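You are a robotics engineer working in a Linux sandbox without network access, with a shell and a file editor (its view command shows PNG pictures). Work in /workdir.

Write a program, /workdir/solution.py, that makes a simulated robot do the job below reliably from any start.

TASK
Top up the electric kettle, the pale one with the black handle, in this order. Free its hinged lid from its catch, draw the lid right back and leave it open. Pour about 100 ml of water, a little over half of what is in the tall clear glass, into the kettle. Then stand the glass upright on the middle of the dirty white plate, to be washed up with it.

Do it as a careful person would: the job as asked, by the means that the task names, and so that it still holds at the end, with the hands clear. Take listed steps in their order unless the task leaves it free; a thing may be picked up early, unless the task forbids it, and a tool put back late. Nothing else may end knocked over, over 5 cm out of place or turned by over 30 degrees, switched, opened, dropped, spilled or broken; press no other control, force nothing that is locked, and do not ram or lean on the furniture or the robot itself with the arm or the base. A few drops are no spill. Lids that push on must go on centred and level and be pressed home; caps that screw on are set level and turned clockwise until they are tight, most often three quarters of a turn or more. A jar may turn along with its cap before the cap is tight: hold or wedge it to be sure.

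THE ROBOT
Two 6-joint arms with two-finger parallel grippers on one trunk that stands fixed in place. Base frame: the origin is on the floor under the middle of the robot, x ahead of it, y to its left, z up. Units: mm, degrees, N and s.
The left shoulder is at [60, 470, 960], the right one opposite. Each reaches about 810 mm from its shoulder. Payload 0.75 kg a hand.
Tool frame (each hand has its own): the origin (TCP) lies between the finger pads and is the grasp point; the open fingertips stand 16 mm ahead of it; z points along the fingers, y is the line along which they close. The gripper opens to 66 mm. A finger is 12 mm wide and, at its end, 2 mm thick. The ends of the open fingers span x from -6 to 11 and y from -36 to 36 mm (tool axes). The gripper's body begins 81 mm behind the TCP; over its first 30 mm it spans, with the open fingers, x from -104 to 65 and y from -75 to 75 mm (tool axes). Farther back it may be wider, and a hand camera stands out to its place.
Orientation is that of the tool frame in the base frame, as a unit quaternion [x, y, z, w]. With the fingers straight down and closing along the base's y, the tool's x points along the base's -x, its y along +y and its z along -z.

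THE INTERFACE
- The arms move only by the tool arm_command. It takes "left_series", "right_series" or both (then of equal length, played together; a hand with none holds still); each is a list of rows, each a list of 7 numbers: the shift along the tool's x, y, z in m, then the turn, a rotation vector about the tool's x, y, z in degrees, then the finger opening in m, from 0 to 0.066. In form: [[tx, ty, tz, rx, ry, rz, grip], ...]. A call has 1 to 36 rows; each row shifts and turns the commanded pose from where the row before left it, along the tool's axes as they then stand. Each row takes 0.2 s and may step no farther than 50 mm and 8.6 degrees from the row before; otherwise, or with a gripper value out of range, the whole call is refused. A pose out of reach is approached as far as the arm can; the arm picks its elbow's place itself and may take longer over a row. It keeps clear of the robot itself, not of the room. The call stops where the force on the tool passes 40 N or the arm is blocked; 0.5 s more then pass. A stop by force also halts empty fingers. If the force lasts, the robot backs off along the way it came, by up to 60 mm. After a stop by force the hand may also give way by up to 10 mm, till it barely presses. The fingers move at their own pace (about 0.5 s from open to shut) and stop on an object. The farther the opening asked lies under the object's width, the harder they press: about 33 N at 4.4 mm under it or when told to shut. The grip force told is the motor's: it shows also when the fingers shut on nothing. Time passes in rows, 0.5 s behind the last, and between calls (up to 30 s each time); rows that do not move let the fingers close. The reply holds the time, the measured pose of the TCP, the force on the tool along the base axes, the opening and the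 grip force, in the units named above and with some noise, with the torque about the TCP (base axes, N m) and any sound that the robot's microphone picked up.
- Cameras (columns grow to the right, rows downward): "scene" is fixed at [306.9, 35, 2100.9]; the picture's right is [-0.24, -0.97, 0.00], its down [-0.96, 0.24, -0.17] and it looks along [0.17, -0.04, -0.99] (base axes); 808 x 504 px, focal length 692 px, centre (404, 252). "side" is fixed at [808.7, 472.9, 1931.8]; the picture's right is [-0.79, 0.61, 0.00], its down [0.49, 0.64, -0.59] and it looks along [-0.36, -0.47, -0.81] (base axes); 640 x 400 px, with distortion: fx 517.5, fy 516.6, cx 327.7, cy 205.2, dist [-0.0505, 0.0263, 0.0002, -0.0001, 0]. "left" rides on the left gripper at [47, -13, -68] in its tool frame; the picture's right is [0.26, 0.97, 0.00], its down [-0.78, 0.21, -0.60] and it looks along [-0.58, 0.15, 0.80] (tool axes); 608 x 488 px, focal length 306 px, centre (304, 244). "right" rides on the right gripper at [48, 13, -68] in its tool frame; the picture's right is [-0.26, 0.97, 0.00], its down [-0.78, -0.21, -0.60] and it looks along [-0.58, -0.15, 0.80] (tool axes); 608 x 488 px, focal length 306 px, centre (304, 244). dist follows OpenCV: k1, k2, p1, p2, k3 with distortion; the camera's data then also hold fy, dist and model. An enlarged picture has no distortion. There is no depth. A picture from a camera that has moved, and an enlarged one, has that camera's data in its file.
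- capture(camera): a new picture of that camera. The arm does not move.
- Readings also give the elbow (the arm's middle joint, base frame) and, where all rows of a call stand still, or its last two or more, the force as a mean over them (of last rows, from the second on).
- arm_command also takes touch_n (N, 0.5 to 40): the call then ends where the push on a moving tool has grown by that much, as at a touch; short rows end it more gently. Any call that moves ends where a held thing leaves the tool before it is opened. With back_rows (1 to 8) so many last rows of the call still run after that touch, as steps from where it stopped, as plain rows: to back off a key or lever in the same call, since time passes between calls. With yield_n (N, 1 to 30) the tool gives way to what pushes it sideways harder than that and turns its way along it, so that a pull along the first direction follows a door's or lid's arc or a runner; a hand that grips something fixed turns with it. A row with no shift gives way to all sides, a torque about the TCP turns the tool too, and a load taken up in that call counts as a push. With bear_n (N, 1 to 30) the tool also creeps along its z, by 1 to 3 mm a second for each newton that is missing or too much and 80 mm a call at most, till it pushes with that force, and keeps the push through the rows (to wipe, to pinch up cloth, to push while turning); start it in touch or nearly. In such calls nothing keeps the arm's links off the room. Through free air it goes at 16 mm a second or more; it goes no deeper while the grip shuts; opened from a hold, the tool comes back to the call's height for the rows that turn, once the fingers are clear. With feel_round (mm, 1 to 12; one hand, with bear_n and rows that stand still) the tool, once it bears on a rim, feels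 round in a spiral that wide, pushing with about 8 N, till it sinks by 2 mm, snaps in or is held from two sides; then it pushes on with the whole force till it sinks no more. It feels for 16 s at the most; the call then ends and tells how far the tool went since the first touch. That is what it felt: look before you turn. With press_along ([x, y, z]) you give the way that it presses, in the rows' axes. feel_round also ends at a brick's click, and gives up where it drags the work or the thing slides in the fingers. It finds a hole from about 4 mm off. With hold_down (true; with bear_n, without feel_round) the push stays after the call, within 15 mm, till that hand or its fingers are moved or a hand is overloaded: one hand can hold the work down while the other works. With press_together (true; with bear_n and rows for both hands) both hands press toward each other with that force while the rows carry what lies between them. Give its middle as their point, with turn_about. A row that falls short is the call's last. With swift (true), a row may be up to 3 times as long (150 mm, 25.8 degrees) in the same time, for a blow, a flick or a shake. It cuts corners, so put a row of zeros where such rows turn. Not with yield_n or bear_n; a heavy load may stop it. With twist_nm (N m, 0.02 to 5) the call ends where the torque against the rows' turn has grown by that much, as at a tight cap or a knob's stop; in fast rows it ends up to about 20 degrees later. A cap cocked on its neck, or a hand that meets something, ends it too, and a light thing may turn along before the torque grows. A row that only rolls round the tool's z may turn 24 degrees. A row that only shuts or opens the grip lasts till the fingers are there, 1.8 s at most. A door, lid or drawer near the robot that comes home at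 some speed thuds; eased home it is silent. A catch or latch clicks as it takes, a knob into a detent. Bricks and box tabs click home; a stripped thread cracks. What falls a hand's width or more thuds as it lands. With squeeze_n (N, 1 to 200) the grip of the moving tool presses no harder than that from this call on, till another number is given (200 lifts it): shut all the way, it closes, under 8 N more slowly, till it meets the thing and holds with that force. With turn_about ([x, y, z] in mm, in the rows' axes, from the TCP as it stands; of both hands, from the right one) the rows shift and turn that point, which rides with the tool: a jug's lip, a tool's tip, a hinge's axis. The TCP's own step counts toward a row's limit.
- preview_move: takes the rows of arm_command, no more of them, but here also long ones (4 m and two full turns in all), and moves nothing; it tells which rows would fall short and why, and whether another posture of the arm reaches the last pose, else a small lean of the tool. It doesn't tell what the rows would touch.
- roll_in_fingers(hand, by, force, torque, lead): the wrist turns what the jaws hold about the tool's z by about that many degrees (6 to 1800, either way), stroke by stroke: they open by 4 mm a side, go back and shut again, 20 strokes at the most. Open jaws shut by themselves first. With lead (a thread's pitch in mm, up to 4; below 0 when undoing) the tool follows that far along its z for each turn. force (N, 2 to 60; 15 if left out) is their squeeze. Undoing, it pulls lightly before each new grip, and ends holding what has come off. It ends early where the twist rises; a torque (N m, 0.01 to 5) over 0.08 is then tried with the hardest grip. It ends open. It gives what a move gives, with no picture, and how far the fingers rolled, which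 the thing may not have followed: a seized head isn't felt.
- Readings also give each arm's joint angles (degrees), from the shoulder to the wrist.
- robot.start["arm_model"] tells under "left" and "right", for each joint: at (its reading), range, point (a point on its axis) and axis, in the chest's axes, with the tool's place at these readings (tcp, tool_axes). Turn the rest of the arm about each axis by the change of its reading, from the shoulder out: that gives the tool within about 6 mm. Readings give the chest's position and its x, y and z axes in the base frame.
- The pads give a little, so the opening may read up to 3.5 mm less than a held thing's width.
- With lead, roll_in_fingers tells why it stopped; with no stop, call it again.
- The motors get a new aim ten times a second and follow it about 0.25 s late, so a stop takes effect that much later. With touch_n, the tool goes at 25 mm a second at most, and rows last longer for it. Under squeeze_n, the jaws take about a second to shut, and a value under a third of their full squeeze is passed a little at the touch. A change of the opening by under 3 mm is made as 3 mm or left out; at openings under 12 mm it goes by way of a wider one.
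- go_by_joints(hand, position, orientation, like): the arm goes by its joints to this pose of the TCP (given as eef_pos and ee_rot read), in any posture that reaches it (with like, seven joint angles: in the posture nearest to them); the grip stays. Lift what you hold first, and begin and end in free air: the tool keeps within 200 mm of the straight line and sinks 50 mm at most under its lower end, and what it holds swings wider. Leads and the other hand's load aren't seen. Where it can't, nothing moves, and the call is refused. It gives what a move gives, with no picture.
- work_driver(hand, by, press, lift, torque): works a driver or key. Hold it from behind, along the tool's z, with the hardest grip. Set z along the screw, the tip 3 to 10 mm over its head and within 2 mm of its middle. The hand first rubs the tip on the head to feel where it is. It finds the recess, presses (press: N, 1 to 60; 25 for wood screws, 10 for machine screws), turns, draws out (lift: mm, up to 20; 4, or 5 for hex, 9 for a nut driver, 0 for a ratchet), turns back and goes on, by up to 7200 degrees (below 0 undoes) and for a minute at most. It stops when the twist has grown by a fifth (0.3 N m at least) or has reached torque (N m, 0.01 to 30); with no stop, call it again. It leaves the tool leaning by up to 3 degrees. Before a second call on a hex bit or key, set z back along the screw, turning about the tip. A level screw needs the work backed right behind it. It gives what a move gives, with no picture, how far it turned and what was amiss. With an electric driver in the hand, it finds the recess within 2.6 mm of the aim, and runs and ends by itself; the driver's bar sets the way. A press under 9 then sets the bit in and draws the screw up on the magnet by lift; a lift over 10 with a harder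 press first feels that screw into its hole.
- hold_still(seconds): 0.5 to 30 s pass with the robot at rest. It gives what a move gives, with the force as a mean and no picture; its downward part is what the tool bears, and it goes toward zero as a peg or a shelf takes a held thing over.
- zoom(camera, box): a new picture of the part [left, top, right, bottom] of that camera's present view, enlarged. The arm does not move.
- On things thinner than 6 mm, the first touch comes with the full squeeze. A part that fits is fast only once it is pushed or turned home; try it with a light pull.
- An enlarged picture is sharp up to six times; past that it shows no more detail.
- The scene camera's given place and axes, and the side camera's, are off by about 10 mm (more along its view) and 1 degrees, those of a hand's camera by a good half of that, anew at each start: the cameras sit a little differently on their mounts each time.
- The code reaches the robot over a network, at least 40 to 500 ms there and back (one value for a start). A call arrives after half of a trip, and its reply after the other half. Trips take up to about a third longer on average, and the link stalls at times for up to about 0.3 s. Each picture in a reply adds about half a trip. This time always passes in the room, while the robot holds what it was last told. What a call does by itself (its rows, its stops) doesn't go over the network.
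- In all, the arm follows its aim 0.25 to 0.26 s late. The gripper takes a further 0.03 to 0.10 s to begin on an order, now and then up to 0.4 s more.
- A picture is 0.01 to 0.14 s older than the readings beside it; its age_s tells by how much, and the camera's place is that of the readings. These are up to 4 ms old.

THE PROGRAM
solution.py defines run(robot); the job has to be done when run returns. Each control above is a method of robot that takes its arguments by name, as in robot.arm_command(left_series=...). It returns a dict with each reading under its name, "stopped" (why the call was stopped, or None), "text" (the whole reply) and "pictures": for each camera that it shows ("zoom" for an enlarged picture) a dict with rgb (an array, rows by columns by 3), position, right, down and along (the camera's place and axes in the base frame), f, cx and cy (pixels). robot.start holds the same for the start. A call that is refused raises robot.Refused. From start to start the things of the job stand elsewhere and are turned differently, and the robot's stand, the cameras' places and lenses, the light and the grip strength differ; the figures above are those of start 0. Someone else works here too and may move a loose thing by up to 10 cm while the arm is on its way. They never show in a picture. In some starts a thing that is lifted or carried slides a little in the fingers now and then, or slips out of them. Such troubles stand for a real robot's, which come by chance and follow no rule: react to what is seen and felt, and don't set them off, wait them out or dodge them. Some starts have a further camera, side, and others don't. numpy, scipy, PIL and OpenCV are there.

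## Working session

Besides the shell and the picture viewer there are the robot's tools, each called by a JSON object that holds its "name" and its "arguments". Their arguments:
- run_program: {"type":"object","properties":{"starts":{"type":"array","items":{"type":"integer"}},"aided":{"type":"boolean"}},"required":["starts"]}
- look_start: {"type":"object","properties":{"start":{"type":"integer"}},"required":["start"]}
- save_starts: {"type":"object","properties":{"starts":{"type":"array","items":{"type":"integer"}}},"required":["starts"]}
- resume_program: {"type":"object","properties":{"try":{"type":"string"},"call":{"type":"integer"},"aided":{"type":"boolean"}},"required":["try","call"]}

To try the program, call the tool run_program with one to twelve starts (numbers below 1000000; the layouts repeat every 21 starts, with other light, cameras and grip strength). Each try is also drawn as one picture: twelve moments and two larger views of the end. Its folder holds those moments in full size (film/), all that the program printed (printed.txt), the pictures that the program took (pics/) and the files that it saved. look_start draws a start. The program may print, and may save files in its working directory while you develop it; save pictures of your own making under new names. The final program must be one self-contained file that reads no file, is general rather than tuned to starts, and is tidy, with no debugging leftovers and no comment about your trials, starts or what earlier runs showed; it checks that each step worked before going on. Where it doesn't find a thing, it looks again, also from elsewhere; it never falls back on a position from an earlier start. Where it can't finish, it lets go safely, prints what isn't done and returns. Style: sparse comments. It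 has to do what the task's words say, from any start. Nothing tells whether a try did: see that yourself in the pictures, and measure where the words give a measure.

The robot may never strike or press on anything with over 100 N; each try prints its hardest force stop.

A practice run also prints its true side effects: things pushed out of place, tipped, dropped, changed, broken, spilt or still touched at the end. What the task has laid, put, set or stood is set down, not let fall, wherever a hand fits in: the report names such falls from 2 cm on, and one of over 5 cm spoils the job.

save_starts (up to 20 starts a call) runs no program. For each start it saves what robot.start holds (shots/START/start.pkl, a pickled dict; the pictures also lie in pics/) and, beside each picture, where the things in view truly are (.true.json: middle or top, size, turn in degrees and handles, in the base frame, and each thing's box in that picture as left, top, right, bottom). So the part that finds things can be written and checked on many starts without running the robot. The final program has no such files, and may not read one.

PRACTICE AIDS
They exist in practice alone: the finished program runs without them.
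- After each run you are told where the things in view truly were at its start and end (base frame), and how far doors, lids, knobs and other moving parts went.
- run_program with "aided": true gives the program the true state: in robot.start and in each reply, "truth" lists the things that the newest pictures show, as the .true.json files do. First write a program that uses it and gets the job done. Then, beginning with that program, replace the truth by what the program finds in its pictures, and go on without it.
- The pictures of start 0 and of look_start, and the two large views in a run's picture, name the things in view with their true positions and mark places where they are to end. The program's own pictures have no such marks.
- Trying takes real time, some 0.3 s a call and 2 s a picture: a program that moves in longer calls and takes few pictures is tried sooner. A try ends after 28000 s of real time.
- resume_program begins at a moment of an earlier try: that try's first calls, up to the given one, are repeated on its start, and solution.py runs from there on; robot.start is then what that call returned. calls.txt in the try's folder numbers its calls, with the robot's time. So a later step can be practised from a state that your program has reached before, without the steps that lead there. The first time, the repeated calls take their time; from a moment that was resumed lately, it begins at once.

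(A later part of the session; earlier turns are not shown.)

```bash
cd /workdir; cat src/c_arm.py
```

```text
# ---------------------------------------------------------------- room to move

def cylinder_gap(p, radius, top):
    side, above = np.hypot(p[..., 0], p[..., 1]) - radius, p[..., 2] - top
    return np.hypot(side.clip(0), above.clip(0)) + np.maximum(side, above).clip(None, 0)


def rod_gap(p, a, b, radius):
    t = (((p - a) @ (b - a)) / ((b - a) @ (b - a))).clip(0, 1)
    return np.linalg.norm(p - a - t[..., None] * (b - a), axis=-1) - radius


def lid_gap(p, angle):
    p = swing(p, -np.asarray(angle, float))
    r = np.hypot(p[..., 0], p[..., 1])
    out = np.maximum(r - 58, -43 - p[..., 0])
    off = np.maximum(p[..., 2] - 209 + 7 * (r.clip(0, 58) / 58) ** 2, RIM - p[..., 2])
    return np.hypot(out.clip(0), off.clip(0)) + np.maximum(out, off).clip(None, 0)


class Room:
    """What is known of the things, and how far points are from them."""

    def __init__(self):
        self.kettle = self.glass = self.plate = self.wall = None
        self.held = False

    def in_kettle(self, points):
        return (points - self.kettle[:3]) @ rz(self.kettle[5])

    def kettle_gap(self, points, lid=None):
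        p = self.in_kettle(points)
        lid = [self.kettle[6]] if lid is None else lid
        switch = rz(-62)[:, 0]
        rods = [(HANDLE[0], HANDLE[2], 12), (HANDLE[2], HANDLE[3], 12), (HANDLE[3], HANDLE[5], 12),
                (HANDLE[5], HANDLE[7], 16), (xyz(-52, 0, 165), xyz(-64, 0, 184), 15),
                (80 * switch + 22 * UP, 108 * switch + 22 * UP, 17)]
        gaps = [cylinder_gap(p, kettle_radius(p[..., 2].clip(0, RIM)), RIM), lid_gap(p, lid)]
        return np.min(gaps + [rod_gap(p, *rod) for rod in rods], 0)

    def in_sight(self, eye, target):
        if self.kettle is None or apart(target, self.kettle) < 60:
            return True
        return self.kettle_gap(np.linspace(eye, target, 20)[None]).min() > 22

    def front(self):
        """The least x at which the glass stands safely on the counter."""
        return self.wall - 618

    def glass_gap(self, feet):
        return self.gap((feet + 20 * UP)[None], ('glass', 'counter'))[0] - 32

    def gap(self, points, skip=(), lid=None):
        """Distance of points (M, N, 3) from all that must not be touched."""
        x, y, z = np.moveaxis(points, -1, 0)
        gaps = [650 - y]
        if 'counter' not in skip:
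            gaps.append(z - COUNTER)
        if self.wall:
            gaps += [np.maximum(self.wall - 300 - x, z - 1150), np.maximum(self.wall - 370 - x, 1390 - z)]
        if self.kettle is None:
            gaps.append(np.maximum(230 - x, z - COUNTER - 235))
        else:
            gaps.append(self.kettle_gap(points, lid))
            if lid is None:
                knob = swing(KNOB[None, None], [self.kettle[6]])
                gaps.append(np.linalg.norm(self.in_kettle(points) - knob, axis=-1) - 13)
        if self.plate is not None and 'plate' not in skip:
            gaps.append(cylinder_gap(points - self.plate[:3], 135, 25))
        if not self.held and 'glass' not in skip:
            if self.glass is None:
                gaps.append(np.maximum(250 - x, z - COUNTER - GLASS_TOP))
            else:
                gaps.append(cylinder_gap(points - self.glass[:3], 32, GLASS_TOP))
        return np.min(gaps, 0)


# ---------------------------------------------------------------- arms

UPPER_ARM, FOREARM, HAND, KINK = 305.9, 300.0, 200.0, 11.3
JOINT_MIN = np.array([-120, -95, 34, -165, -98, -168])
JOINT_MAX = np.array([120, 66, 168, 165, 119, 168])
PARKED = np.array([0, -56, 116, 0, 52, 0.0])
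FACING_WALL = np.array([PARKED, [0, -52, 131, 86, 36, 17], [0, -52, 131, -86, 36, -17], [0, -30, 74, 0, 88, 0]])
HAND_BALLS = np.array(
    [(x, y, -87, 17) for x in (-12, 6) for y in range(-60, 61, 24)]
    + [(48, 8, -76, 21), (48, -8, -76, 21), (38, 0, -102, 22), (-85, 0, -113, 35), (-50, 0, -118, 20)]
    + [(0, 0, z, 42) for z in (-125, -150, -175, -200)], float)
FINGER = [(x, y, z) for z, xs, ys in ((16, (-1.6, 8.6), (0, 2)), (6, (-5, 11), (1, 6)), (-6, (-9, 14), (2, 11)),
                                      (-22, (-15, 18), (4, 18)), (-40, (-21, 23), (5, 25)), (-58, (-27, 27), (5, 28)))
          for x in xs for y in ys]
FINGER_COVER = [(-4, -1.5, 18), (11, -1.5, 18), (11, 4, 18), (-4, 4, 18), (-27, 5, -50), (-27, 33, -50),
                (21, 2, -25), (19, 23, -25), (22, 5, -45), (22, 33, -45)]


class Arm:
    def __init__(self, robot, name, room):
        self.robot, self.name, self.room = robot, name, room
        self.side = 1 if name == 'left' else -1
        self.shoulder = np.array([60, 470 * self.side, 960.0])
        self.signs = np.array([-self.side, 1, 1, -self.side, 1, -self.side])
        self.mount = nominal_mount(self.side)
        self.offset = np.zeros(6)   # the joints' true angles less their readings
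        self.load = None            # the held glass's foot and axis in the tool frame
        self.grip = WIDE
        self.calibrated = self.stopped = False
        self.lead = np.zeros(3)     # how far the big joints are sent on against their friction
        self.note(robot.start)
        self.rest()

    def note(self, reply):
        read = np.delete(reply[self.name + '_joint angles'], 2) * self.signs
        self.reading = np.array(reply[self.name + '_eef_pos']), Rot.from_quat(reply[self.name + '_ee_rot']).as_matrix()
        self.q = read + self.offset
        p, self.R = self.links(self.q)[:2]
        self.p = p + self.reading[0] - self.links(read)[0]
        self.opening = reply[self.name + '_opening']
        if reply['stopped']:
            self.rest()
            self.stopped = True
            raise Trouble(f"the {self.name} arm was stopped: {reply['stopped']}")
        if self.load is not None and self.opening < 48:
            self.room.glass = np.r_[self.p[:2], COUNTER, 0, 0, 0]
            self.load, self.room.held = None, False
            raise Trouble('the glass has left the fingers')

    def rest(self):
        self.goal, self.sent, self.posture = (self.p, self.R), self.reading, self.q

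    def links(self, q):
        R = rz(q[0])
        elbow = self.shoulder + R @ ry(q[1] + KINK)[:, 2] * UPPER_ARM
        R = R @ ry(q[1] + q[2])
        wrist = elbow + R[:, 2] * FOREARM
        R = R @ rz(q[3]) @ ry(q[4]) @ rz(q[5])
        return wrist + R[:, 2] * HAND, R, elbow, wrist

    def solve(self, p, R, near):
        """The posture for a pose that is nearest to a given one, within the arm's limits or not."""
        w = p - R[:, 2] * HAND - self.shoulder
        bend = np.arccos(((w @ w - UPPER_ARM ** 2 - FOREARM ** 2) / (2 * UPPER_ARM * FOREARM)).clip(-1, 1))
        lean = np.arctan2(np.hypot(w[0], w[1]), w[2])
        lean -= np.arctan2(FOREARM * np.sin(bend), UPPER_ARM + FOREARM * np.cos(bend))
        lean, bend = np.degrees([lean, bend])
        M = (rz(bearing(w)) @ ry(lean + bend)).T @ R
        q4 = bearing(M[:, 2]) if np.hypot(M[0, 2], M[1, 2]) > 0.01 else near[3]
        q4 = near[3] + (q4 - near[3] + 90) % 180 - 90
        M = rz(q4).T @ M
        return np.array([bearing(w), lean - KINK, bend + KINK, q4, bearing(M[[2, 0], 2]), bearing(M[1, [1, 0]])])

    def joints(self, p, R, near):
        q = self.solve(p, R, near)
        return q if (q - self.offset > JOINT_MIN).all() and (q - self.offset < JOINT_MAX).all() else None

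    def usual(self, p, R):
        """The posture for a pose with the wrist bent the way that leads to all others without a flip."""
        q = self.solve(p, R, PARKED)
        return self.solve(p, R, q - [0, 0, 0, 180 * np.sign(q[3]), 0, 0]) if q[4] < 0 and abs(q[3]) > 5 else q

    def trace(self, poses, near=None):
        """Postures along a path of poses; None if it is out of reach or the wrist would whip round."""
        out, near = [], self.usual(*poses[0]) if near is None else near
        for p, R in poses:
            q = self.joints(p, R, near)
            if q is None or (out and np.abs(q - near).max() > 32):
                return None
            out.append(q)
            near = q
        return np.array(out)

    def stretch(self, postures):
        """A cost for working near the end of the reach."""
        return ((62 - postures[:, 2].min()).clip(0) / 10) ** 2

    def strain(self, postures):
        """The shoulder's load at each posture with the full glass, as a share of what it can raise."""
        def moment(q):
            p, _, elbow, wrist = self.links(q)
            return np.dot([0.74, 0.8, 0.85], np.array([p, elbow, wrist]) - self.shoulder) @ rz(q[0])[:, 0]
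        return np.array([moment(q) for q in postures]) / 1140

    def tilt(self):
        return float(np.degrees(np.arccos((self.R @ self.load[1])[2].clip(-1, 1))))

    def holds_well(self):
        foot, axis = self.load
        return -foot @ axis < 92 and axis @ GRIP_AXIS > np.cos(np.radians(12))

    def glass_points(self):
        foot, axis = self.load
        t = np.linspace(0, 2 * np.pi, 10, endpoint=False)[:, None]
        side = unit(np.cross(axis, UP))
        hoop = 32 * (side * np.cos(t) + np.cross(axis, side) * np.sin(t))
        return np.concatenate([foot + h * axis + hoop for h in np.linspace(0, GLASS_TOP, 9)])

    def room_left(self, postures, skip=(), lid=None, opening=None, fingers=True):
        """The least gap to the room at each posture."""
        p, R, elbow, wrist = (np.array(a) for a in zip(*map(self.links, postures)))
        balls = HAND_BALLS
        if fingers:
            tips = np.concatenate(finger_points(FINGER, self.opening if opening is None else opening))
            balls = np.r_[balls, np.c_[tips, np.ones(len(tips))]]
        if self.load is not None and 'load' not in skip:
            skin = self.glass_points()
            balls = np.r_[balls, np.c_[skin, np.ones(len(skin))]]
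        hand = p[:, None] + balls[:, :3] @ R.transpose(0, 2, 1)
        forearm = elbow[:, None] + (wrist - elbow)[:, None] * np.linspace(0, 0.85, 6)[:, None]
        radii = np.r_[balls[:, 3], np.full(6, 44)]
        return (self.room.gap(np.concatenate([hand, forearm], 1), skip, lid) - radii).min(1)

    def give(self, q):
        """By how much weight and friction hold the three big joints off their aims."""
        reach, laden = apart(self.links(q)[3], self.shoulder) / 1000, self.load is not None
        return (np.array([0, 0.1 - 3.9 * reach - 0.55 * laden, -0.28 - 0.37 * laden]),
                np.array([0.12, 0.42 + 1.45 * reach, 0.43]))

    def order(self, q):
        """The pose to ask for so that the arm comes to a posture."""
        weight, friction = self.give(q)
        turn, self.posture = (q - self.posture)[:3], q
        want = (self.lead + 12 * turn).clip(np.minimum(self.lead, -friction), np.maximum(self.lead, friction))
        self.lead = want + (want.clip(-friction, friction) - want) * (np.abs(turn) / 6).clip(0, 1)
        return self.links(q - self.offset + np.pad(weight + self.lead, (0, 3)))[:2]

    def send(self, poses, **options):
        rows, self.posture = [], self.solve(*self.goal, self.q)
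        for self.goal in poses:
            (p0, R0), self.sent = self.sent, self.order(self.solve(*self.goal, self.posture))
            shift, turn = self.sent[0] - p0, turn_of(R0.T @ self.sent[1])
            n = 1 + int(max(np.linalg.norm(shift) / 48, np.linalg.norm(turn) / 8.4))
            rows += [np.r_[shift @ R0 @ spin(turn * i / n) / n / 1000, turn / n, self.grip / 1000].tolist() for i in range(n)]
        for i in range(0, len(rows), 36):
            self.note(self.robot.arm_command(**{self.name + '_series': rows[i:i + 36]}, **options))

    def follow(self, poses, mm=20.0, degrees=5.0):
        """Move through poses, easing in and out, by about mm and degrees a row at most."""
        poses = [self.goal] + list(poses)
        legs = [(a, b[0] - a[0], turn_of(a[1].T @ b[1])) for a, b in zip(poses, poses[1:])]
        size = np.array([max(np.linalg.norm(d) / mm, np.linalg.norm(r) / degrees, 1e-6) for _, d, r in legs])
        pace = np.ones(int(np.ceil(size.sum())) + 2)
        pace[[0, -1]] = 0.35
        ends, rows = np.cumsum(size), []
        for s in np.cumsum(pace) / pace.sum() * ends[-1]:
            i = min(np.searchsorted(ends, s), len(legs) - 1)
            (p, R), d, r = legs[i]
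            part = 1 - (ends[i] - s) / size[i]
            rows.append((p + d * part, R @ spin(r * part)))
        self.send(rows)

    def settle(self, within=3.0):
        """In free air, make up for what is left of the joints' give."""
        for _ in range(4):
            off = np.linalg.norm(self.goal[0] - self.p)
            if off > 25:
                raise Trouble(f'the {self.name} hand is not where it was sent')
            if off < within:
                return
            miss = (self.solve(self.goal[0], self.R, self.q) - self.solve(self.p, self.R, self.q))[:3]
            miss *= np.abs(miss) > [0.08, 0.2, 0.2]
            friction = self.give(self.q)[1]
            back = (miss != 0) & (self.lead * np.sign(miss) < 0.3 * friction)
            self.lead = np.where(back, 0.5 * friction * np.sign(miss), self.lead + 0.6 * miss)
            self.send([self.goal])

    def set_grip(self, opening, **options):
        self.grip = opening
        self.send([self.goal] * 3, **options)

    def wait(self, seconds):
        self.send([self.goal] * round(seconds / 0.2))

    def regain(self):
        """After a stop the motors' aim is unknown: set it anew, a little higher."""
        if self.stopped:
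            self.stopped = False
            self.go_by_joints(self.solve(self.p + 12 * UP, self.R, self.q))

    def back_off(self):
        """Open the fingers and, where they are close to something, draw them straight back."""
        self.set_grip(WIDE, squeeze_n=200)
        if self.room_left([self.q])[0] < 25:
            p, R = self.goal
            way = [(p - R[:, 2] * back, R) for back in (25, 50, 75)]
            self.follow([pose for pose in way if self.joints(*pose, self.q) is not None] or [self.goal], 10)

    def route(self, goal):
        """Postures to pass on a free way to a goal."""
        start = self.q
        ends = self.room_left([start, goal])

        def free(way):
            marks = [start] + way + [goal]
            qs = np.concatenate([np.linspace(a, b, 2 + int(np.abs(b - a).max() / 3)) for a, b in zip(marks, marks[1:])])
            tcp = np.array([self.links(q)[0] for q in qs])
            need = np.min([end - 3 + 0.2 * np.linalg.norm(tcp - at, axis=1) for end, at in zip(ends, tcp[[0, -1]])], 0)
            return (self.room_left(qs) > np.minimum(need, 35)).all()

        def drawn_back(q, lift):
            return (q - lift * np.array([0, 1, -0.3, 0, 0, 0])).clip(JOINT_MIN, JOINT_MAX)

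        ways = [[]] + [way for lift in (10, 20, 35) for way in (
            [drawn_back(start, lift)], [drawn_back(goal, lift)], [drawn_back(start, lift), drawn_back(goal, lift)])]
        ways += [[np.r_[start[0], PARKED[1:]], np.r_[goal[0], PARKED[1:]]]]
        ways += [[(q + RNG.normal(0, 14, 6)).clip(JOINT_MIN, JOINT_MAX) for q in (drawn_back(start, 15), drawn_back(goal, 15))]
                 for _ in range(150)]
        for way in ways:
            if free(way):
                return way + [goal]
        raise Trouble(f'the {self.name} arm has no free way')

    def travel(self, goal, way=None):
        """Take the empty hand to a posture."""
        if np.abs(goal - self.posture).max() < 1.5:
            return
        for q in way or self.route(goal):
            self.go_by_joints(q)

    def go_by_joints(self, q):
        before = self.posture, self.lead
        p, R = self.order(q)
        try:
            reply = self.robot.go_by_joints(hand=self.name, position=p.tolist(), orientation=Rot.from_matrix(R).as_quat().tolist(),
                                            like=np.insert((q - self.offset) * self.signs, 2, 0).tolist())
        except self.robot.Refused:
            self.posture, self.lead = before
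            if np.abs(q - self.q).max() < 15:
                return self.follow([self.links(q)[:2]])
            self.go_by_joints((q + self.q) / 2)
            return self.go_by_joints(q)
        self.goal, self.sent = self.links(q)[:2], (p, R)
        self.note(reply)

    def look(self, at_load=False):
        """A picture from the hand, with the camera's true place and axes, and what blocks its view marked."""
        self.send([self.goal])
        view = View(self.robot.capture(camera=self.name)['pictures'][self.name])
        view.eye, view.axes = self.p + self.R @ self.mount[0], self.R @ self.mount[1]
        for finger in finger_points(FINGER_COVER, self.opening):
            view.hide(self.p + finger @ self.R.T)
        if self.load is not None and not at_load:
            view.hide(self.p + self.glass_points() @ self.R.T)
        return view

    def facing_wall(self, postures):
        for yaw in (0, -12, 10):
            for q in postures:
                self.travel(q + [yaw * self.side, 0, 0, 0, 0, 0])
                yield

    def find_mount(self):
        """Find how the camera sits on the hand, from the dark fingers before the bright wall."""
        self.travel(PARKED)
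        self.set_grip(30)
        views = [(self.look(), self.opening)]
        self.set_grip(WIDE)
        for _ in self.facing_wall([PARKED]):
            views.append((self.look(), self.opening))
            self.mount, value = fit_mount(views, self.side)
            if value > 0.42:
                break
        if value < 0.3:
            raise Trouble(f'the {self.name} camera does not show the fingers')

    def find_offsets(self):
        """Find by how much the joints' readings err, from the tiles on the wall."""
        def misses(x):
            offset, cant = np.insert(x[:5], 1, 0), spin([*x[5:], 0])
            return np.array([turn_of(R.T @ self.links(read + offset)[1] @ cant) for read, R, _ in seen])

        seen, x = [], np.zeros(7)
        for _ in self.facing_wall(FACING_WALL):
            tiles = fit_tiles(self.look())
            if tiles is None:
                continue
            seen.append((self.q - self.offset, tiles[0] @ self.R, tiles[1]))
            x = least_squares(lambda x: np.r_[misses(x).ravel() / 0.4, x / [2, 3, 8, 5, 8, 0.8, 0.8]], x, loss='soft_l1').x
            change = np.insert(x[:5], 1, 0) - self.offset
            self.offset, self.q = self.offset + change, self.q + change
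            self.goal = self.links(self.posture + change)[:2]
            good = np.linalg.norm(misses(x), axis=1) < 1
            if good.sum() == len(FACING_WALL):
                break
        if len(seen) < 3 or good.sum() < 3:
            raise Trouble(f'the {self.name} camera does not show the tiles')
        self.mount = tuple(spin([*x[5:], 0]) @ part for part in self.mount)
        self.room.wall = np.median([row[2] for row in seen])

    def calibrate(self):
        if not self.calibrated:
            self.find_mount()
            self.find_offsets()
            self.calibrated = True

    def upright(self, p, axis, swerve=0.0):
        """The pose at p that sets an axis of the tool upright, the fingers swerving from straight out."""
        return p, aim(bearing(p - self.shoulder) + swerve, np.degrees(np.arcsin(-axis[2])), bearing([-axis[0], axis[1]]))

    def viewpoints(self, target, distance, dip):
        """Free postures, best first, whose camera has a clear view down at a target, below the fingertips."""
        for farther, steeper, swerve in itertools.product((1, 0.8, 1.25, 1.6, 0.65), (0, 12, -10), (0, -20, 20, -40, 40)):
            R = aim(bearing(target - self.shoulder) + swerve, dip + steeper + 16)
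            eye = target - aim(bearing(target - self.shoulder) + swerve, dip + steeper)[:, 2] * distance * farther
            q = self.joints(eye - R @ (self.mount[0] * [1, 0, 1]), R, PARKED)
            if q is not None and q[2] > 45 and self.room_left([q])[0] > 28 and self.room.in_sight(eye, target):
                yield q
```

```bash
cd /workdir; cat src/d_job.py
```

```text
# ---------------------------------------------------------------- ways to open the lid

def placed(arm, kettle, path):
    """Tool poses for rows (point of the kettle, true tool axes there, point of the tool, lid angle)."""
    F = rz(kettle[5])
    # Readings err anew as the wrist swings; pressing the kettle down is safer than lifting it.
    sink = (kettle[2] - COUNTER + 2) * UP / LID_OPEN
    return [(kettle[:3] - sink * lid + F @ (at - R @ point), F @ R) for at, R, point, lid in path]


def knob_path(yaw, pitch, slip):
    """Way in, swing and way out when the knob is pinched; it may pivot between the pads by slip."""
    pad = np.array([3.0, 0, 6])
    arc = [(swing(KNOB[None, None], [a])[0, 0], ry(a) @ aim(yaw, pitch) @ ry(slip * a / LID_OPEN), pad, a)
           for a in np.linspace(0, LID_OPEN + 5, 14)]
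    (first, R0, _, _), (last, R1, _, _) = arc[0], arc[-1]
    return ([(first - R0[:, 2] * back + UP * up, R0, pad, 0) for back, up in ((70, 22), (35, 8), (15, 1))], arc,
            [(last - R1[:, 2] * back, R1, pad, LID_OPEN) for back in (15, 35, 60)])


def hook_path(yaw, pitch, roll):
    """Way in, swing and way out when the lower finger lifts the lid's edge from the spout."""
    tip = np.array([3.5, -np.sign(roll) * WIDE / 2, 16])
    R0 = aim(yaw, pitch, roll)
    way_in = [(xyz(-33, 0, 182) - back * aim(yaw, pitch - 11)[:, 2] + UP * up, R0, tip, 0)
              for back, up in ((70, 32), (38, 6), (19, 0))]
    arc = [(HINGE + ry(a) @ xyz(-r, 0, -under), aim(yaw, np.interp(a, [0, 8, 60], [pitch, pitch, 14]), roll), tip, a)
           for a, r, under in ((0, 91.5, 17), (5, 88, 14), (10, 84, 13), (18, 80, 11), (26, 78, 6), (35, 76, 3),
                               (45, 76, 3), (55, 76, 3), (65, 76, 3), (75, 76, 3), (LID_OPEN + 3, 76, 3))]
    last, R1 = arc[-1][:2]
    return way_in, arc, [(last - R1[:, 2] * back, R1, tip, LID_OPEN) for back in (15, 35, 60)]


def lid_plans(arms, kettle):
    """Ways to open the lid, best first: (cost, arm, whether it pinches, path)."""
    plans = []
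    for arm in arms:
        straight = bearing(kettle[:3] - arm.shoulder) - kettle[5]
        ways = [(abs(slip) / 12 + abs(swerve) / 40 + abs(pitch - 35) / 20, True, (straight + swerve, pitch, slip))
                for swerve in range(-72, 73, 8) for pitch in (25, 35, 45, 55) for slip in (0, -20, 20, -40, 40, 60)]
        ways += [(4 + abs(yaw) / 10 + abs(pitch - 50) / 8, False, (yaw, pitch, roll))
                 for yaw in range(-24, 25, 8) for pitch in (44, 50) for roll in (-90, 90)]
        for cost, pinch, numbers in sorted(ways, key=lambda way: way[0]):
            if len(plans) > 5 and cost > sorted(plan[0] for plan in plans)[5]:
                break
            parts = (knob_path if pinch else hook_path)(*numbers)
            path = sum(parts, [])
            qs = arm.trace(placed(arm, kettle, path))
            if qs is None:
                continue
            lids = np.array([row[3] for row in path])
            gap = arm.room_left(qs, lid=lids, fingers=False).min()
            touch = min(arm.room_left(qs, lid=lids, opening=o).min() for o in (24, 50)) if pinch else 0
            if gap > 6 and touch > -0.5:
                whip = np.abs(np.diff(qs[:, 3])).max()
                cost += arm.stretch(qs) + max(0, 20 - gap) / 5 + max(0, whip - 14) / 4
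                plans.append((cost, arm, pinch, parts))
    return sorted(plans, key=lambda plan: plan[0])


# ---------------------------------------------------------------- ways with the glass

GRIP_AXIS = aim(0, GRIP_PITCH).T @ UP
GRIP_LOAD = (np.array([2.0, 0, 3]) - GRIP_HEIGHT * GRIP_AXIS, GRIP_AXIS)


def holding(arm, load, foot, swerve, back=0.0):
    """The tool pose that has the glass upright on a foot, or that far short of it."""
    p = foot
    for _ in range(3):
        R = arm.upright(p, load[1], swerve)[1]
        p = foot - R @ load[0] - back * unit(np.cross(R[:, 1], UP)) * np.sign(np.cross(R[:, 1], UP) @ R[:, 2])
    return arm.upright(p, load[1], swerve)


def stances(arm, foot, load=GRIP_LOAD):
    """Ways to stand the hand round a glass at a foot, best first: (cost, swerve)."""
    ways = []
    for swerve in (0, 18, -18, 30, -30):
        poses = [holding(arm, load, foot + UP * up, swerve, back) for back, up in ((115, 20), (85, 8), (60, 0), (30, 0), (0, 0))]
        qs = arm.trace(poses + [holding(arm, load, foot + UP * up, swerve) for up in (30, 60)])
        if qs is not None and np.abs(qs[:, 3]).max() < 150 and qs[:, 2].min() > 47:
            gap = arm.room_left(qs, ('glass', 'load', 'counter', 'plate'), opening=WIDE).min()
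            if gap > 12:
                ways.append((abs(swerve) / 10 + arm.stretch(qs) + max(0, 35 - gap) / 6, swerve))
    return sorted(ways)


def lifting_place(arm, foot, swerve):
    """Where the glass can be lifted: too far out it is first slid nearer. None where nothing is free for that."""
    slides = sorted(itertools.product(range(0, 150, 10), (0, 20, -20, 40, -40, 55, -55, 70, -70)))
    for length, askew in slides:
        way = np.linspace(foot, foot + length * rz(bearing(arm.shoulder - foot) + askew)[:, 0], 5)
        if arm.strain([arm.usual(*holding(arm, GRIP_LOAD, way[-1], swerve))])[0] > 0.965:
            continue
        qs = arm.trace([holding(arm, GRIP_LOAD, place, swerve) for place in way])
        if qs is not None and (not length or way[-1, 0] > arm.room.front()):
            for_hand = arm.room_left(qs, ('glass', 'load', 'counter', 'plate')).min()
            for_glass = arm.room.glass_gap(way)
            if for_hand > 12 and for_glass.min() > min(22, for_glass[0] - 1):
                return way[-1]
    return None


def grasp_plan(arm, foot):
    """How to pick up a glass at a foot: (cost, swerve, lifting place), or None."""
    for cost, swerve in stances(arm, foot):
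        place = lifting_place(arm, foot, swerve)
        if place is not None:
            return cost + apart(place, foot) / 30, swerve, place
    return None


class Pour:
    """A way of tipping the glass over the kettle's mouth about a level axis, higher or nearer the spout if need be."""

    def __init__(self, arm, heading, toward, higher, aside):
        self.arm, self.heading, self.toward, self.higher, self.aside = arm, heading, toward, higher, aside

    def pose(self, load, tilt):
        kettle, (foot, axis), d = self.arm.room.kettle, load, rz(self.toward)[:, 0]
        marks = [0, 15, 30, 50, 62, 75]
        lip = kettle[:3] - self.aside * rz(kettle[5])[:, 0] - d * np.interp(tilt, marks, [125, 102, 76, 40, 22, 14])
        lip[2] += RIM + self.higher + np.interp(tilt, marks, [50, 56, 58, 54, 48, 36])
        tip = spin(np.cross(UP, d) * tilt)
        R = tip @ aim(self.heading, np.degrees(np.arcsin(-axis[2])), bearing([-axis[0], axis[1]]))
        return lip - tip @ (GLASS_TOP * UP + 30 * d) - R @ foot, R

    def path(self, load, start, end):
        return [self.pose(load, t) for t in np.linspace(start, end, 2 + int(abs(end - start) / 6))]


def pour_plans(arm, load):
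    """Ways for an arm to pour, best first: (cost, pour)."""
    straight, plans, before = bearing(arm.room.kettle[:3] - arm.shoulder), [], arm.load
    ways = [(abs(swerve) / 60 + abs(skew) / 40 + higher / 12 + (aside - 6) / 8,
             Pour(arm, straight + swerve, straight + swerve + side * (90 - skew), higher, aside))
            for swerve in range(-72, 73, 12) for side in (1, -1) for skew in (-15, 0, 15, 30, 42)
            for higher in (0, 14, 28) for aside in (6, 15, 24)]
    arm.load = load
    for cost, pour in sorted(ways, key=lambda way: way[0]):
        if len(plans) > 5 and cost > sorted(plan[0] for plan in plans)[5]:
            break
        qs = arm.trace(pour.path(load, 0, 86))
        if qs is None or np.abs(qs[:, 4]).min() < 9 or arm.strain(qs).max() > 0.965:
            continue
        gap = arm.room_left(qs, ('glass',), opening=61).min()
        if gap > 7:
            whip = np.abs(np.diff(qs[:, 3])).max()
            plans.append((cost + arm.stretch(qs) + max(0, 21 - gap) / 2.5 + max(0, whip - 12) / 4, pour))
    arm.load = before
    return sorted(plans, key=lambda plan: plan[0])


def carry_path(arm, goal):
    """Poses that take the held glass, upright, to a tool pose."""
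    def state(p, R):
        return np.r_[p, (bearing(R[:, 2]) - bearing(p - arm.shoulder) + 180) % 360 - 180]

    def drawn_back(s, height, back, swerve):
        return np.r_[s[:2] - back * unit(s[:2] - arm.shoulder[:2]), max(s[2], height), s[3] * swerve]

    def states(way):
        marks = [start] + way + [end]
        return np.concatenate([np.linspace(a, b, 2 + int(np.abs((b - a) * [1, 1, 1, 7]).max() / 14))[:-1]
                               for a, b in zip(marks, marks[1:])] + [[end]])

    start, end, roll = state(*arm.goal), state(*goal), arm.usual(*goal)[3]
    ways = [[]]
    for height, back, swerve in itertools.product((0, 1090, 1150, 1230, 1330), (0, 70, 140, 210, 280), (1, 0)):
        a, b = (drawn_back(s, height, back, swerve) for s in (start, end))
        up, down = (drawn_back(s, height, back / 4, 1) for s in (start, end))
        ways += [[a], [b], [a, b], [up, a, b], [a, b, down], [up, a, b, down]]
    ways += [[np.r_[(s[:3] + arm.shoulder) / 2 + RNG.normal([0, 0, 120], 90), RNG.choice([0, s[3]])] for s in (start, end)]
             for _ in range(200)]
    for wanted, whip in ((30, 18), (14, 32)):
        for way in sorted(map(states, ways), key=len):
            poses = [arm.upright(s[:3], arm.load[1], s[3]) for s in way]
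            qs = arm.trace(poses, arm.q)
            if qs is None or abs(qs[-1, 3] - roll) > 60 or np.abs(np.diff(qs[:, 3])).max() > whip:
                continue
            if ((np.diff(qs[:, 1]) < -0.1) & (arm.strain(qs[:-1]) > 0.985)).any():
                continue
            gaps = arm.room_left(qs)
            need = np.min([gaps[i] - 2 + 0.15 * np.linalg.norm(way[:, :3] - way[i, :3], axis=1) for i in (0, -1)], 0)
            if (gaps > np.minimum(need, wanted)).all():
                return poses
    raise Trouble(f'the {arm.name} arm has no free way with the glass')
```

```bash
cd /workdir; cat src/e_run.py
```

```text
# ---------------------------------------------------------------- the job

class Job:
    def __init__(self, robot):
        self.robot, self.room = robot, Room()
        self.left, self.right = self.arms = [Arm(robot, name, self.room) for name in ('left', 'right')]
        self.shifts = {}            # by thing: where a hand sees it, less where the scene camera does
        self.kettle_picture = None  # from above, when a hand last saw the kettle
        self.first_levels = []      # scores for the water's level before any is poured
        self.full_ml = self.kept_ml = None
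        self.todo = ['opening the lid', 'pouring the water', 'standing the glass on the plate']

    def other(self, arm):
        return self.right if arm is self.left else self.left

    def holder(self):
        return next((arm for arm in self.arms if arm.load is not None), None)

    def park(self, *arms):
        for arm in arms:
            arm.travel(PARKED)

    # ---- looking

    def overhead(self, point=None, half=None):
        """The scene camera's picture, or an enlarged part of it round a point."""
        whole = View(self.robot.capture(camera='scene')['pictures']['scene'])
        if point is None:
            return whole
        size = np.array(whole.rgb.shape[1::-1])
        span = np.minimum(size / size[1] * half * whole.f / np.linalg.norm(point - whole.eye), size / 2)
        middle = whole.project(point).clip(span, size - span)
        box = [int(v) for v in (*(middle - span), *(middle + span))]
        return View(self.robot.zoom(camera='scene', box=box)['pictures']['zoom'])

    def shift(self, name, size):
        return np.pad(self.shifts.get(name, next(iter(self.shifts.values()), np.zeros(3))), (0, size - 3))

    def kettle_from_above(self):
        """The kettle's pose by the scene camera, or None."""
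        near, value = find_body(self.overhead(), np.array([500, 0, COUNTER, 0, 0, 0, 0]), 520)
        if value < 0.68:
            return None
        view = self.overhead(near[:3] + 130 * UP, 170)
        pose = find_kettle(view, near, 6)
        pose[:3] += (pose[:3] + 170 * UP - view.eye) * (COUNTER - pose[2]) / (pose[2] + 170 - view.eye[2])
        return pose + self.shift('kettle', 7)

    def plate_from_above(self):
        pose, value = find_plate(self.overhead(), np.array([500, 0, COUNTER, 0, 0, 0]), 560, 0)
        return pose + self.shift('plate', 6) if value > 0.8 else None

    def views_round(self, arm, foot, height, distance, dip):
        """Pictures of a place from a few viewpoints, and then of the places round it; each with its place."""
        if foot is None:
            foot = np.array([500, 150 * arm.side, COUNTER])
        for dx, dy in ((0, 0), (110, 0), (-110, 0), (0, -150), (0, 150), (0, -300), (0, 300)):
            place = foot[:3] + [dx, dy, 0]
            for q in itertools.islice(arm.viewpoints(place + height * UP, distance, dip), 0, 1 if dx or dy else 9, 4):
                try:
                    way = arm.route(q)
                except Trouble:
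                    continue
                arm.travel(q, way)
                yield arm.look(), place

    def learn_shift(self, name, above, pose):
        if above is not None and apart(above, pose) < (30 if self.shifts else 70):
            self.shifts[name] = self.shift(name, 3) + pose[:3] - above[:3]

    def see_kettle(self, arm, anew):
        """Look at the kettle till two looks agree; anew where it may stand elsewhere."""
        room, above = self.room, None
        if anew:
            self.park(*self.arms)
            above = self.kettle_from_above()
            if above is not None and (room.kettle is None or apart(above, room.kettle) > 25):
                room.kettle = above
        for view, place in self.views_round(arm, room.kettle, 150, 270, 32):
            pose = find_kettle(view, find_body(view, np.r_[place, 0, 0, 0, 0], 130)[0], 4)
            if sharpness(view, kettle_outline, pose) > 0.16:
                before, room.kettle = room.kettle, pose
                if before is not None and alike(before, pose):
                    self.kettle_picture = self.overhead()
                    return self.learn_shift('kettle', above, pose)
        raise Trouble('the kettle is not found')

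    def kettle_stays(self):
        """Whether the kettle and its lid look from above as they did when a hand last saw them."""
        kettle = self.room.kettle - self.shift('kettle', 7)
        top = np.concatenate([ring(62, RIM, 3), swing(ring(50, 200, 3)[None], kettle[6:])[0]]).reshape(-1, 3)
        return likeness(self.kettle_picture, self.overhead(), kettle[:3] + top @ rz(kettle[5]).T) > 0.55

    def see_plate(self):
        above = self.plate_from_above()
        if above is not None:
            self.room.plate = above
        for view, place in self.views_round(self.right, self.room.plate, 0, 380, 50):
            pose, _ = find_plate(view, np.r_[place, 0, 0, 0], 130, 4)
            if sharpness(view, plate_outline, pose) > 0.25:
                self.room.plate = pose
                return self.learn_shift('plate', above, pose)
        raise Trouble('the plate is not found')

    def could_stand(self, feet):
        return self.room.kettle_gap((feet + 20 * UP)[None])[0] > 12

    def see_glass(self, arm):
        room = self.room
        last = room.glass
        if last is None:
            last = (room.plate[:3] + room.kettle[:3]) / 2 + 28 * unit(room.kettle[:3] - room.plate[:3])
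        for view, place in self.views_round(arm, last, 70, 280, 33):
            pose = find_glass(view, np.r_[place, 0, 0, 0], 150, self.could_stand)
            room.glass = pose if sharpness(view, glass_outline, pose) > 0.17 else None
            if room.glass is not None:
                return
        raise Trouble('the glass is not found')

    def survey(self):
        for arm in self.arms:
            arm.calibrate()
            self.park(arm)
        self.room.kettle = self.kettle_from_above()
        if self.room.kettle is None:
            self.see_kettle(self.left, False)
            self.park(self.left)
        self.see_plate()
        self.see_glass(self.right)

    # ---- the lid

    def open_lid(self):
        if self.room.glass is None or self.room.plate is None:
            self.survey()
        arm = self.left
        self.see_kettle(arm, True)
        for attempt in range(5):
            if self.room.kettle[6] > LID_OPEN - 8:
                return
            plans = lid_plans(self.arms, self.room.kettle)
            if not plans or attempt == 4:
                break
            _, arm, pinch, parts = plans[attempt % len(plans)]
            self.park(self.other(arm))
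            swung = self.swing_lid(arm, pinch, *parts)
            self.see_kettle(arm, not swung)
        raise Trouble('the lid could not be opened')

    def swing_lid(self, arm, pinch, way_in, arc, way_out):
        """Gives False where the kettle or its knob is not where it was seen."""
        room = self.room

        def follow(path, *pace):
            arm.follow(placed(arm, room.kettle, path), *pace)

        arm.travel(arm.trace(placed(arm, room.kettle, way_in + arc))[0])
        for station in way_in[:2]:
            follow([station])
            view = arm.look()
            pose = fit_kettle(view, room.kettle, 3)
            if sharpness(view, kettle_outline, pose) < 0.11 or apart(pose, room.kettle) > 20:
                follow(way_in[:1])
                return False
            room.kettle = pose
        follow(way_in[1:2])
        arm.settle()
        follow(way_in[2:] + arc[:1], 8)
        if pinch:
            arm.settle()
            arm.set_grip(0, squeeze_n=18)
            arm.wait(0.8)
            if not 17 < arm.opening < 30:
                arm.set_grip(WIDE, squeeze_n=200)
                follow(way_in[::-1])
                return False
        follow(arc[1:], 5, 3.5)
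        room.kettle[6] = LID_OPEN
        if pinch:
            arm.set_grip(50, squeeze_n=200)
        follow(way_out, 12)
        arm.set_grip(WIDE)
        return True

    # ---- the glass

    def see_load(self, arm):
        """Look how the glass sits in the fingers; gives the scores for the water's level."""
        view = arm.look(at_load=True)
        R = arm.R
        axis = R @ arm.load[1]
        lean = unit(np.cross(UP, axis)) * np.degrees(np.arccos(axis[2].clip(-1, 1)))
        pose = fit_held_glass(view, np.r_[arm.p + R @ arm.load[0], lean], arm.p, R[:, 1])
        if sharpness(view, held_outline, pose) < 0.08:
            return 0 * LEVELS
        arm.load = R.T @ (pose[:3] - arm.p), R.T @ spin(pose[3:]) @ UP
        scores = level_scores(view, pose)
        if self.full_ml is None and arm.tilt() < 5:
            self.first_levels.append(scores)
        return scores

    def take(self, arm):
        """Get the glass into a hand; where that can't reach it, the other stands it nearer first."""
        other = self.other(arm)
        if arm.load is not None:
            return
        if other.load is None and self.room.glass is not None and grasp_plan(arm, self.room.glass[:3]) and self.pick_up(arm):
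            return
        if other.load is not None or self.pick_up(other):
            self.set_down(other, self.free_spot(other, arm))
        if not self.pick_up(arm):
            raise Trouble(f'the {arm.name} hand cannot get at the glass')

    def pick_up(self, arm):
        """Gives False where the glass stands out of this hand's reach."""
        self.park(self.other(arm))
        for attempt in range(4):
            self.see_glass(arm)
            plan = grasp_plan(arm, self.room.glass[:3])
            if plan is None:
                return False
            if self.grasp(arm, *plan[1:]):
                return True
        raise Trouble('the glass could not be taken')

    def grasp(self, arm, swerve, lifting_place):
        room = self.room
        slide = lifting_place - room.glass[:3]

        def station(back, up=0):
            return holding(arm, GRIP_LOAD, room.glass[:3] + UP * up, swerve, back)

        arm.travel(arm.usual(*station(115, 20)))
        for back, up, reach, sharp in ((115, 20, 12, 0.16), (66, 4, 6, 0.15), (34, 0, 3, 0.11)):
            arm.follow([station(back, up)])
            view = arm.look()
            pose = find_glass(view, room.glass, reach, self.could_stand)
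            if sharpness(view, glass_outline, pose) < sharp:
                arm.follow([station(115, 20)])
                return False
            room.glass = pose
        arm.follow([station(32)])
        arm.settle(2)
        arm.follow([station(0)], 8)
        arm.set_grip(0)
        if arm.opening < 50:
            arm.set_grip(WIDE)
            arm.follow([station(115, 20)], 12)
            return False
        arm.load, room.held = GRIP_LOAD, True
        self.see_load(arm)
        if slide.any():
            room.glass[:3] += slide
            arm.follow([station(0, 3)], 5)
        arm.follow([station(0, 50)], 10)
        self.see_load(arm)
        if arm.holds_well():
            return True
        self.set_down(arm, room.glass[:3])
        return False

    def carry(self, arm, goal):
        for attempt in range(3):
            arm.follow(carry_path(arm, goal), 22, 4)
            if abs(arm.q[3] - arm.usual(*goal)[3]) < 100:
                return
            arm.posture = arm.q

    def free_spot(self, giver, taker=None):
        """A free place on the counter where one hand can stand the glass and another pick it up."""
        room = self.room
        feet = [xyz(x, y, COUNTER) for x in room.front() + np.arange(10, 190, 20) for y in np.arange(-200, 200, 20)]
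        feet = np.array(feet + [xyz(*room.glass[:2], COUNTER)] * bool(room.front() < room.glass[0]))
        least, spot = np.inf, None
        for foot, gap in zip(feet, room.glass_gap(feet)):
            ways = stances(giver, foot) if gap > 20 else []
            if ways:
                cost = ways[0][0] + max(0, 70 - gap) / 15 + apart(foot, room.glass) / 200
                plan = grasp_plan(taker, foot) if taker and cost < least else [0]
                if plan and cost + plan[0] < least:
                    least, spot = cost + plan[0], foot
        if spot is None:
            raise Trouble('there is no free place for the glass')
        return spot

    def set_down(self, arm, foot, again=None):
        """Stand the glass on a foot; again gives that place anew, once the glass is over it."""
        room = self.room

        def station(up, back=0):
            return holding(arm, load, foot + UP * up, ways[0][1], back)

        for attempt in range(3):
            load, ways = arm.load, stances(arm, foot, arm.load)
            if not ways:
                raise Trouble(f'the {arm.name} hand cannot stand the glass there')
            self.carry(arm, station(50))
            before, foot = foot, again() if again else foot
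            if apart(before, foot) < 10:
                break
        self.see_load(arm)
        load = arm.load
        arm.follow([station(16)], 10)
        arm.settle()
        for down in range(4, 35, 5):
            arm.follow([station(-down)], 3)
            short = arm.p[2] - arm.goal[0][2]
            print('down', down, round(short, 1))
            if short > 5:
                break
        foot = foot + UP * (short - down)
        arm.load, room.held, room.glass = None, False, np.r_[foot, 0, 0, 0]
        arm.set_grip(WIDE)
        arm.follow([station(0, 45)], 8)
        arm.follow([station(20, 115)])

    # ---- pouring

    def pourer(self):
        """The arm that is to pour; the left one has to hand the glass over afterwards."""
        costs = {arm: plans[0][0] for arm in self.arms for plans in [pour_plans(arm, GRIP_LOAD)] if plans}
        if len(costs) == 2:
            try:
                self.free_spot(self.left, self.right)
                if not grasp_plan(self.left, self.room.glass[:3]):
                    self.free_spot(self.right, self.left)
                costs[self.left] += 3
            except Trouble:
                return self.right
        if not costs:
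            raise Trouble('no hand can pour into the kettle')
        return min(costs, key=costs.get)

    def line_up(self, arm):
        """Bring the glass beside the kettle's mouth; gives the way to pour."""
        for attempt in range(3):
            plans, load = pour_plans(arm, arm.load), arm.load
            if not plans:
                raise Trouble(f'the {arm.name} hand cannot pour')
            self.check_kettle()
            self.carry(arm, plans[0][1].pose(load, 0))
            arm.wait(1.5)
            self.see_load(arm)
            if not arm.holds_well():
                break
            if np.linalg.norm(arm.load[0] - load[0]) < 8:
                return plans[0][1]
        raise Trouble('the glass slides in the fingers')

    def check_kettle(self):
        if not self.kettle_stays():
            raise Trouble('the kettle or its lid has moved')

    def tip(self, arm, pour, target):
        """Tip the glass to a tilt and back; gives the tilt that it truly reached."""
        brim = min(tilt_keeping(self.kept_ml), target) - 7
        self.check_kettle()
        try:
            arm.follow(pour.path(arm.load, 0, brim), 15, 4)
            self.see_load(arm)
            arm.follow([pour.pose(arm.load, brim)], 10)
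            arm.settle()
            tilt = target - 1.5 + np.clip(brim - arm.tilt(), -3, 3)
            arm.follow(pour.path(arm.load, brim, tilt), 5, 0.7)
            self.kept_ml = min(self.kept_ml, water_ml(tilt=tilt))
            for _ in range(3):
                more = min(target - arm.tilt(), 3)
                if more < 0.3:
                    break
                arm.follow(pour.path(arm.load, tilt, tilt + more), 5, 0.5)
                tilt += more
            arm.wait(3)
            return arm.tilt()
        finally:
            if arm.load is not None:
                if arm.tilt() > brim:
                    arm.follow(pour.path(arm.load, arm.tilt(), brim)[1:], 10, 2.5)
                    arm.wait(1)
                arm.follow(pour.path(arm.load, min(arm.tilt(), brim), 0), 15, 4)

    def top_up(self):
        arm = self.holder() or self.pourer()
        self.take(arm)
        pour = self.line_up(arm)
        if self.full_ml is None:
            self.full_ml = self.kept_ml = water_ml(LEVELS[(sum(self.first_levels) * (LEVELS > 66)).argmax()])
        for ml in (80, 100):
            reached = self.tip(arm, pour, tilt_keeping(self.full_ml - ml))
            self.kept_ml = water_ml(tilt=reached)
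            arm.wait(2)
            print(arm.name, 'full', round(self.full_ml), 'tilt', round(reached, 1), 'model', round(self.kept_ml), 'seen', round(water_ml(LEVELS[self.see_load(arm).argmax()])))

    # ---- the plate

    def plate_middle(self):
        above = self.plate_from_above()
        if above is not None:
            self.room.plate = above
        return self.room.plate[:3] + PLATE_FLOOR * UP

    def stand_glass(self):
        self.take(self.right)
        self.set_down(self.right, self.plate_middle(), self.plate_middle)
        self.see_glass(self.right)
        self.park(*self.arms)
        if apart(self.room.glass, self.plate_middle()) > 18:
            raise Trouble('the glass does not stand on the middle of the plate')

    # ---- all steps

    def let_go(self):
        """Stand the glass somewhere free, and take both hands away."""
        for arm in self.arms:
            arm.regain()
        if self.holder():
            self.set_down(self.holder(), self.free_spot(self.holder()))
        for arm in self.arms:
            arm.back_off()
        self.park(*self.arms)

    def lid_stays_open(self):
        return self.kettle_picture is not None and self.room.kettle[6] > LID_OPEN - 8 and self.kettle_stays()

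    def work(self):
        steps = dict(zip(self.todo, (self.open_lid, self.top_up, self.stand_glass)))
        lid, trouble = self.todo[0], None
        for attempt in range(6):
            try:
                if trouble:
                    self.let_go()
                if lid not in self.todo and not self.lid_stays_open():
                    self.todo.insert(0, lid)
                while self.todo:
                    steps[self.todo[0]]()
                    del self.todo[0]
                if self.lid_stays_open():
                    return None
                trouble = 'the kettle or its lid has moved'
            except (Trouble, self.robot.Refused) as caught:
                trouble = str(caught)
        with contextlib.suppress(Trouble, self.robot.Refused):
            self.let_go()
        return trouble


def run(robot):
    job = Job(robot)
    trouble = job.work()
    if trouble:
        print(f"Not done: {', '.join(job.todo) or 'the last check'} ({trouble}).")
```

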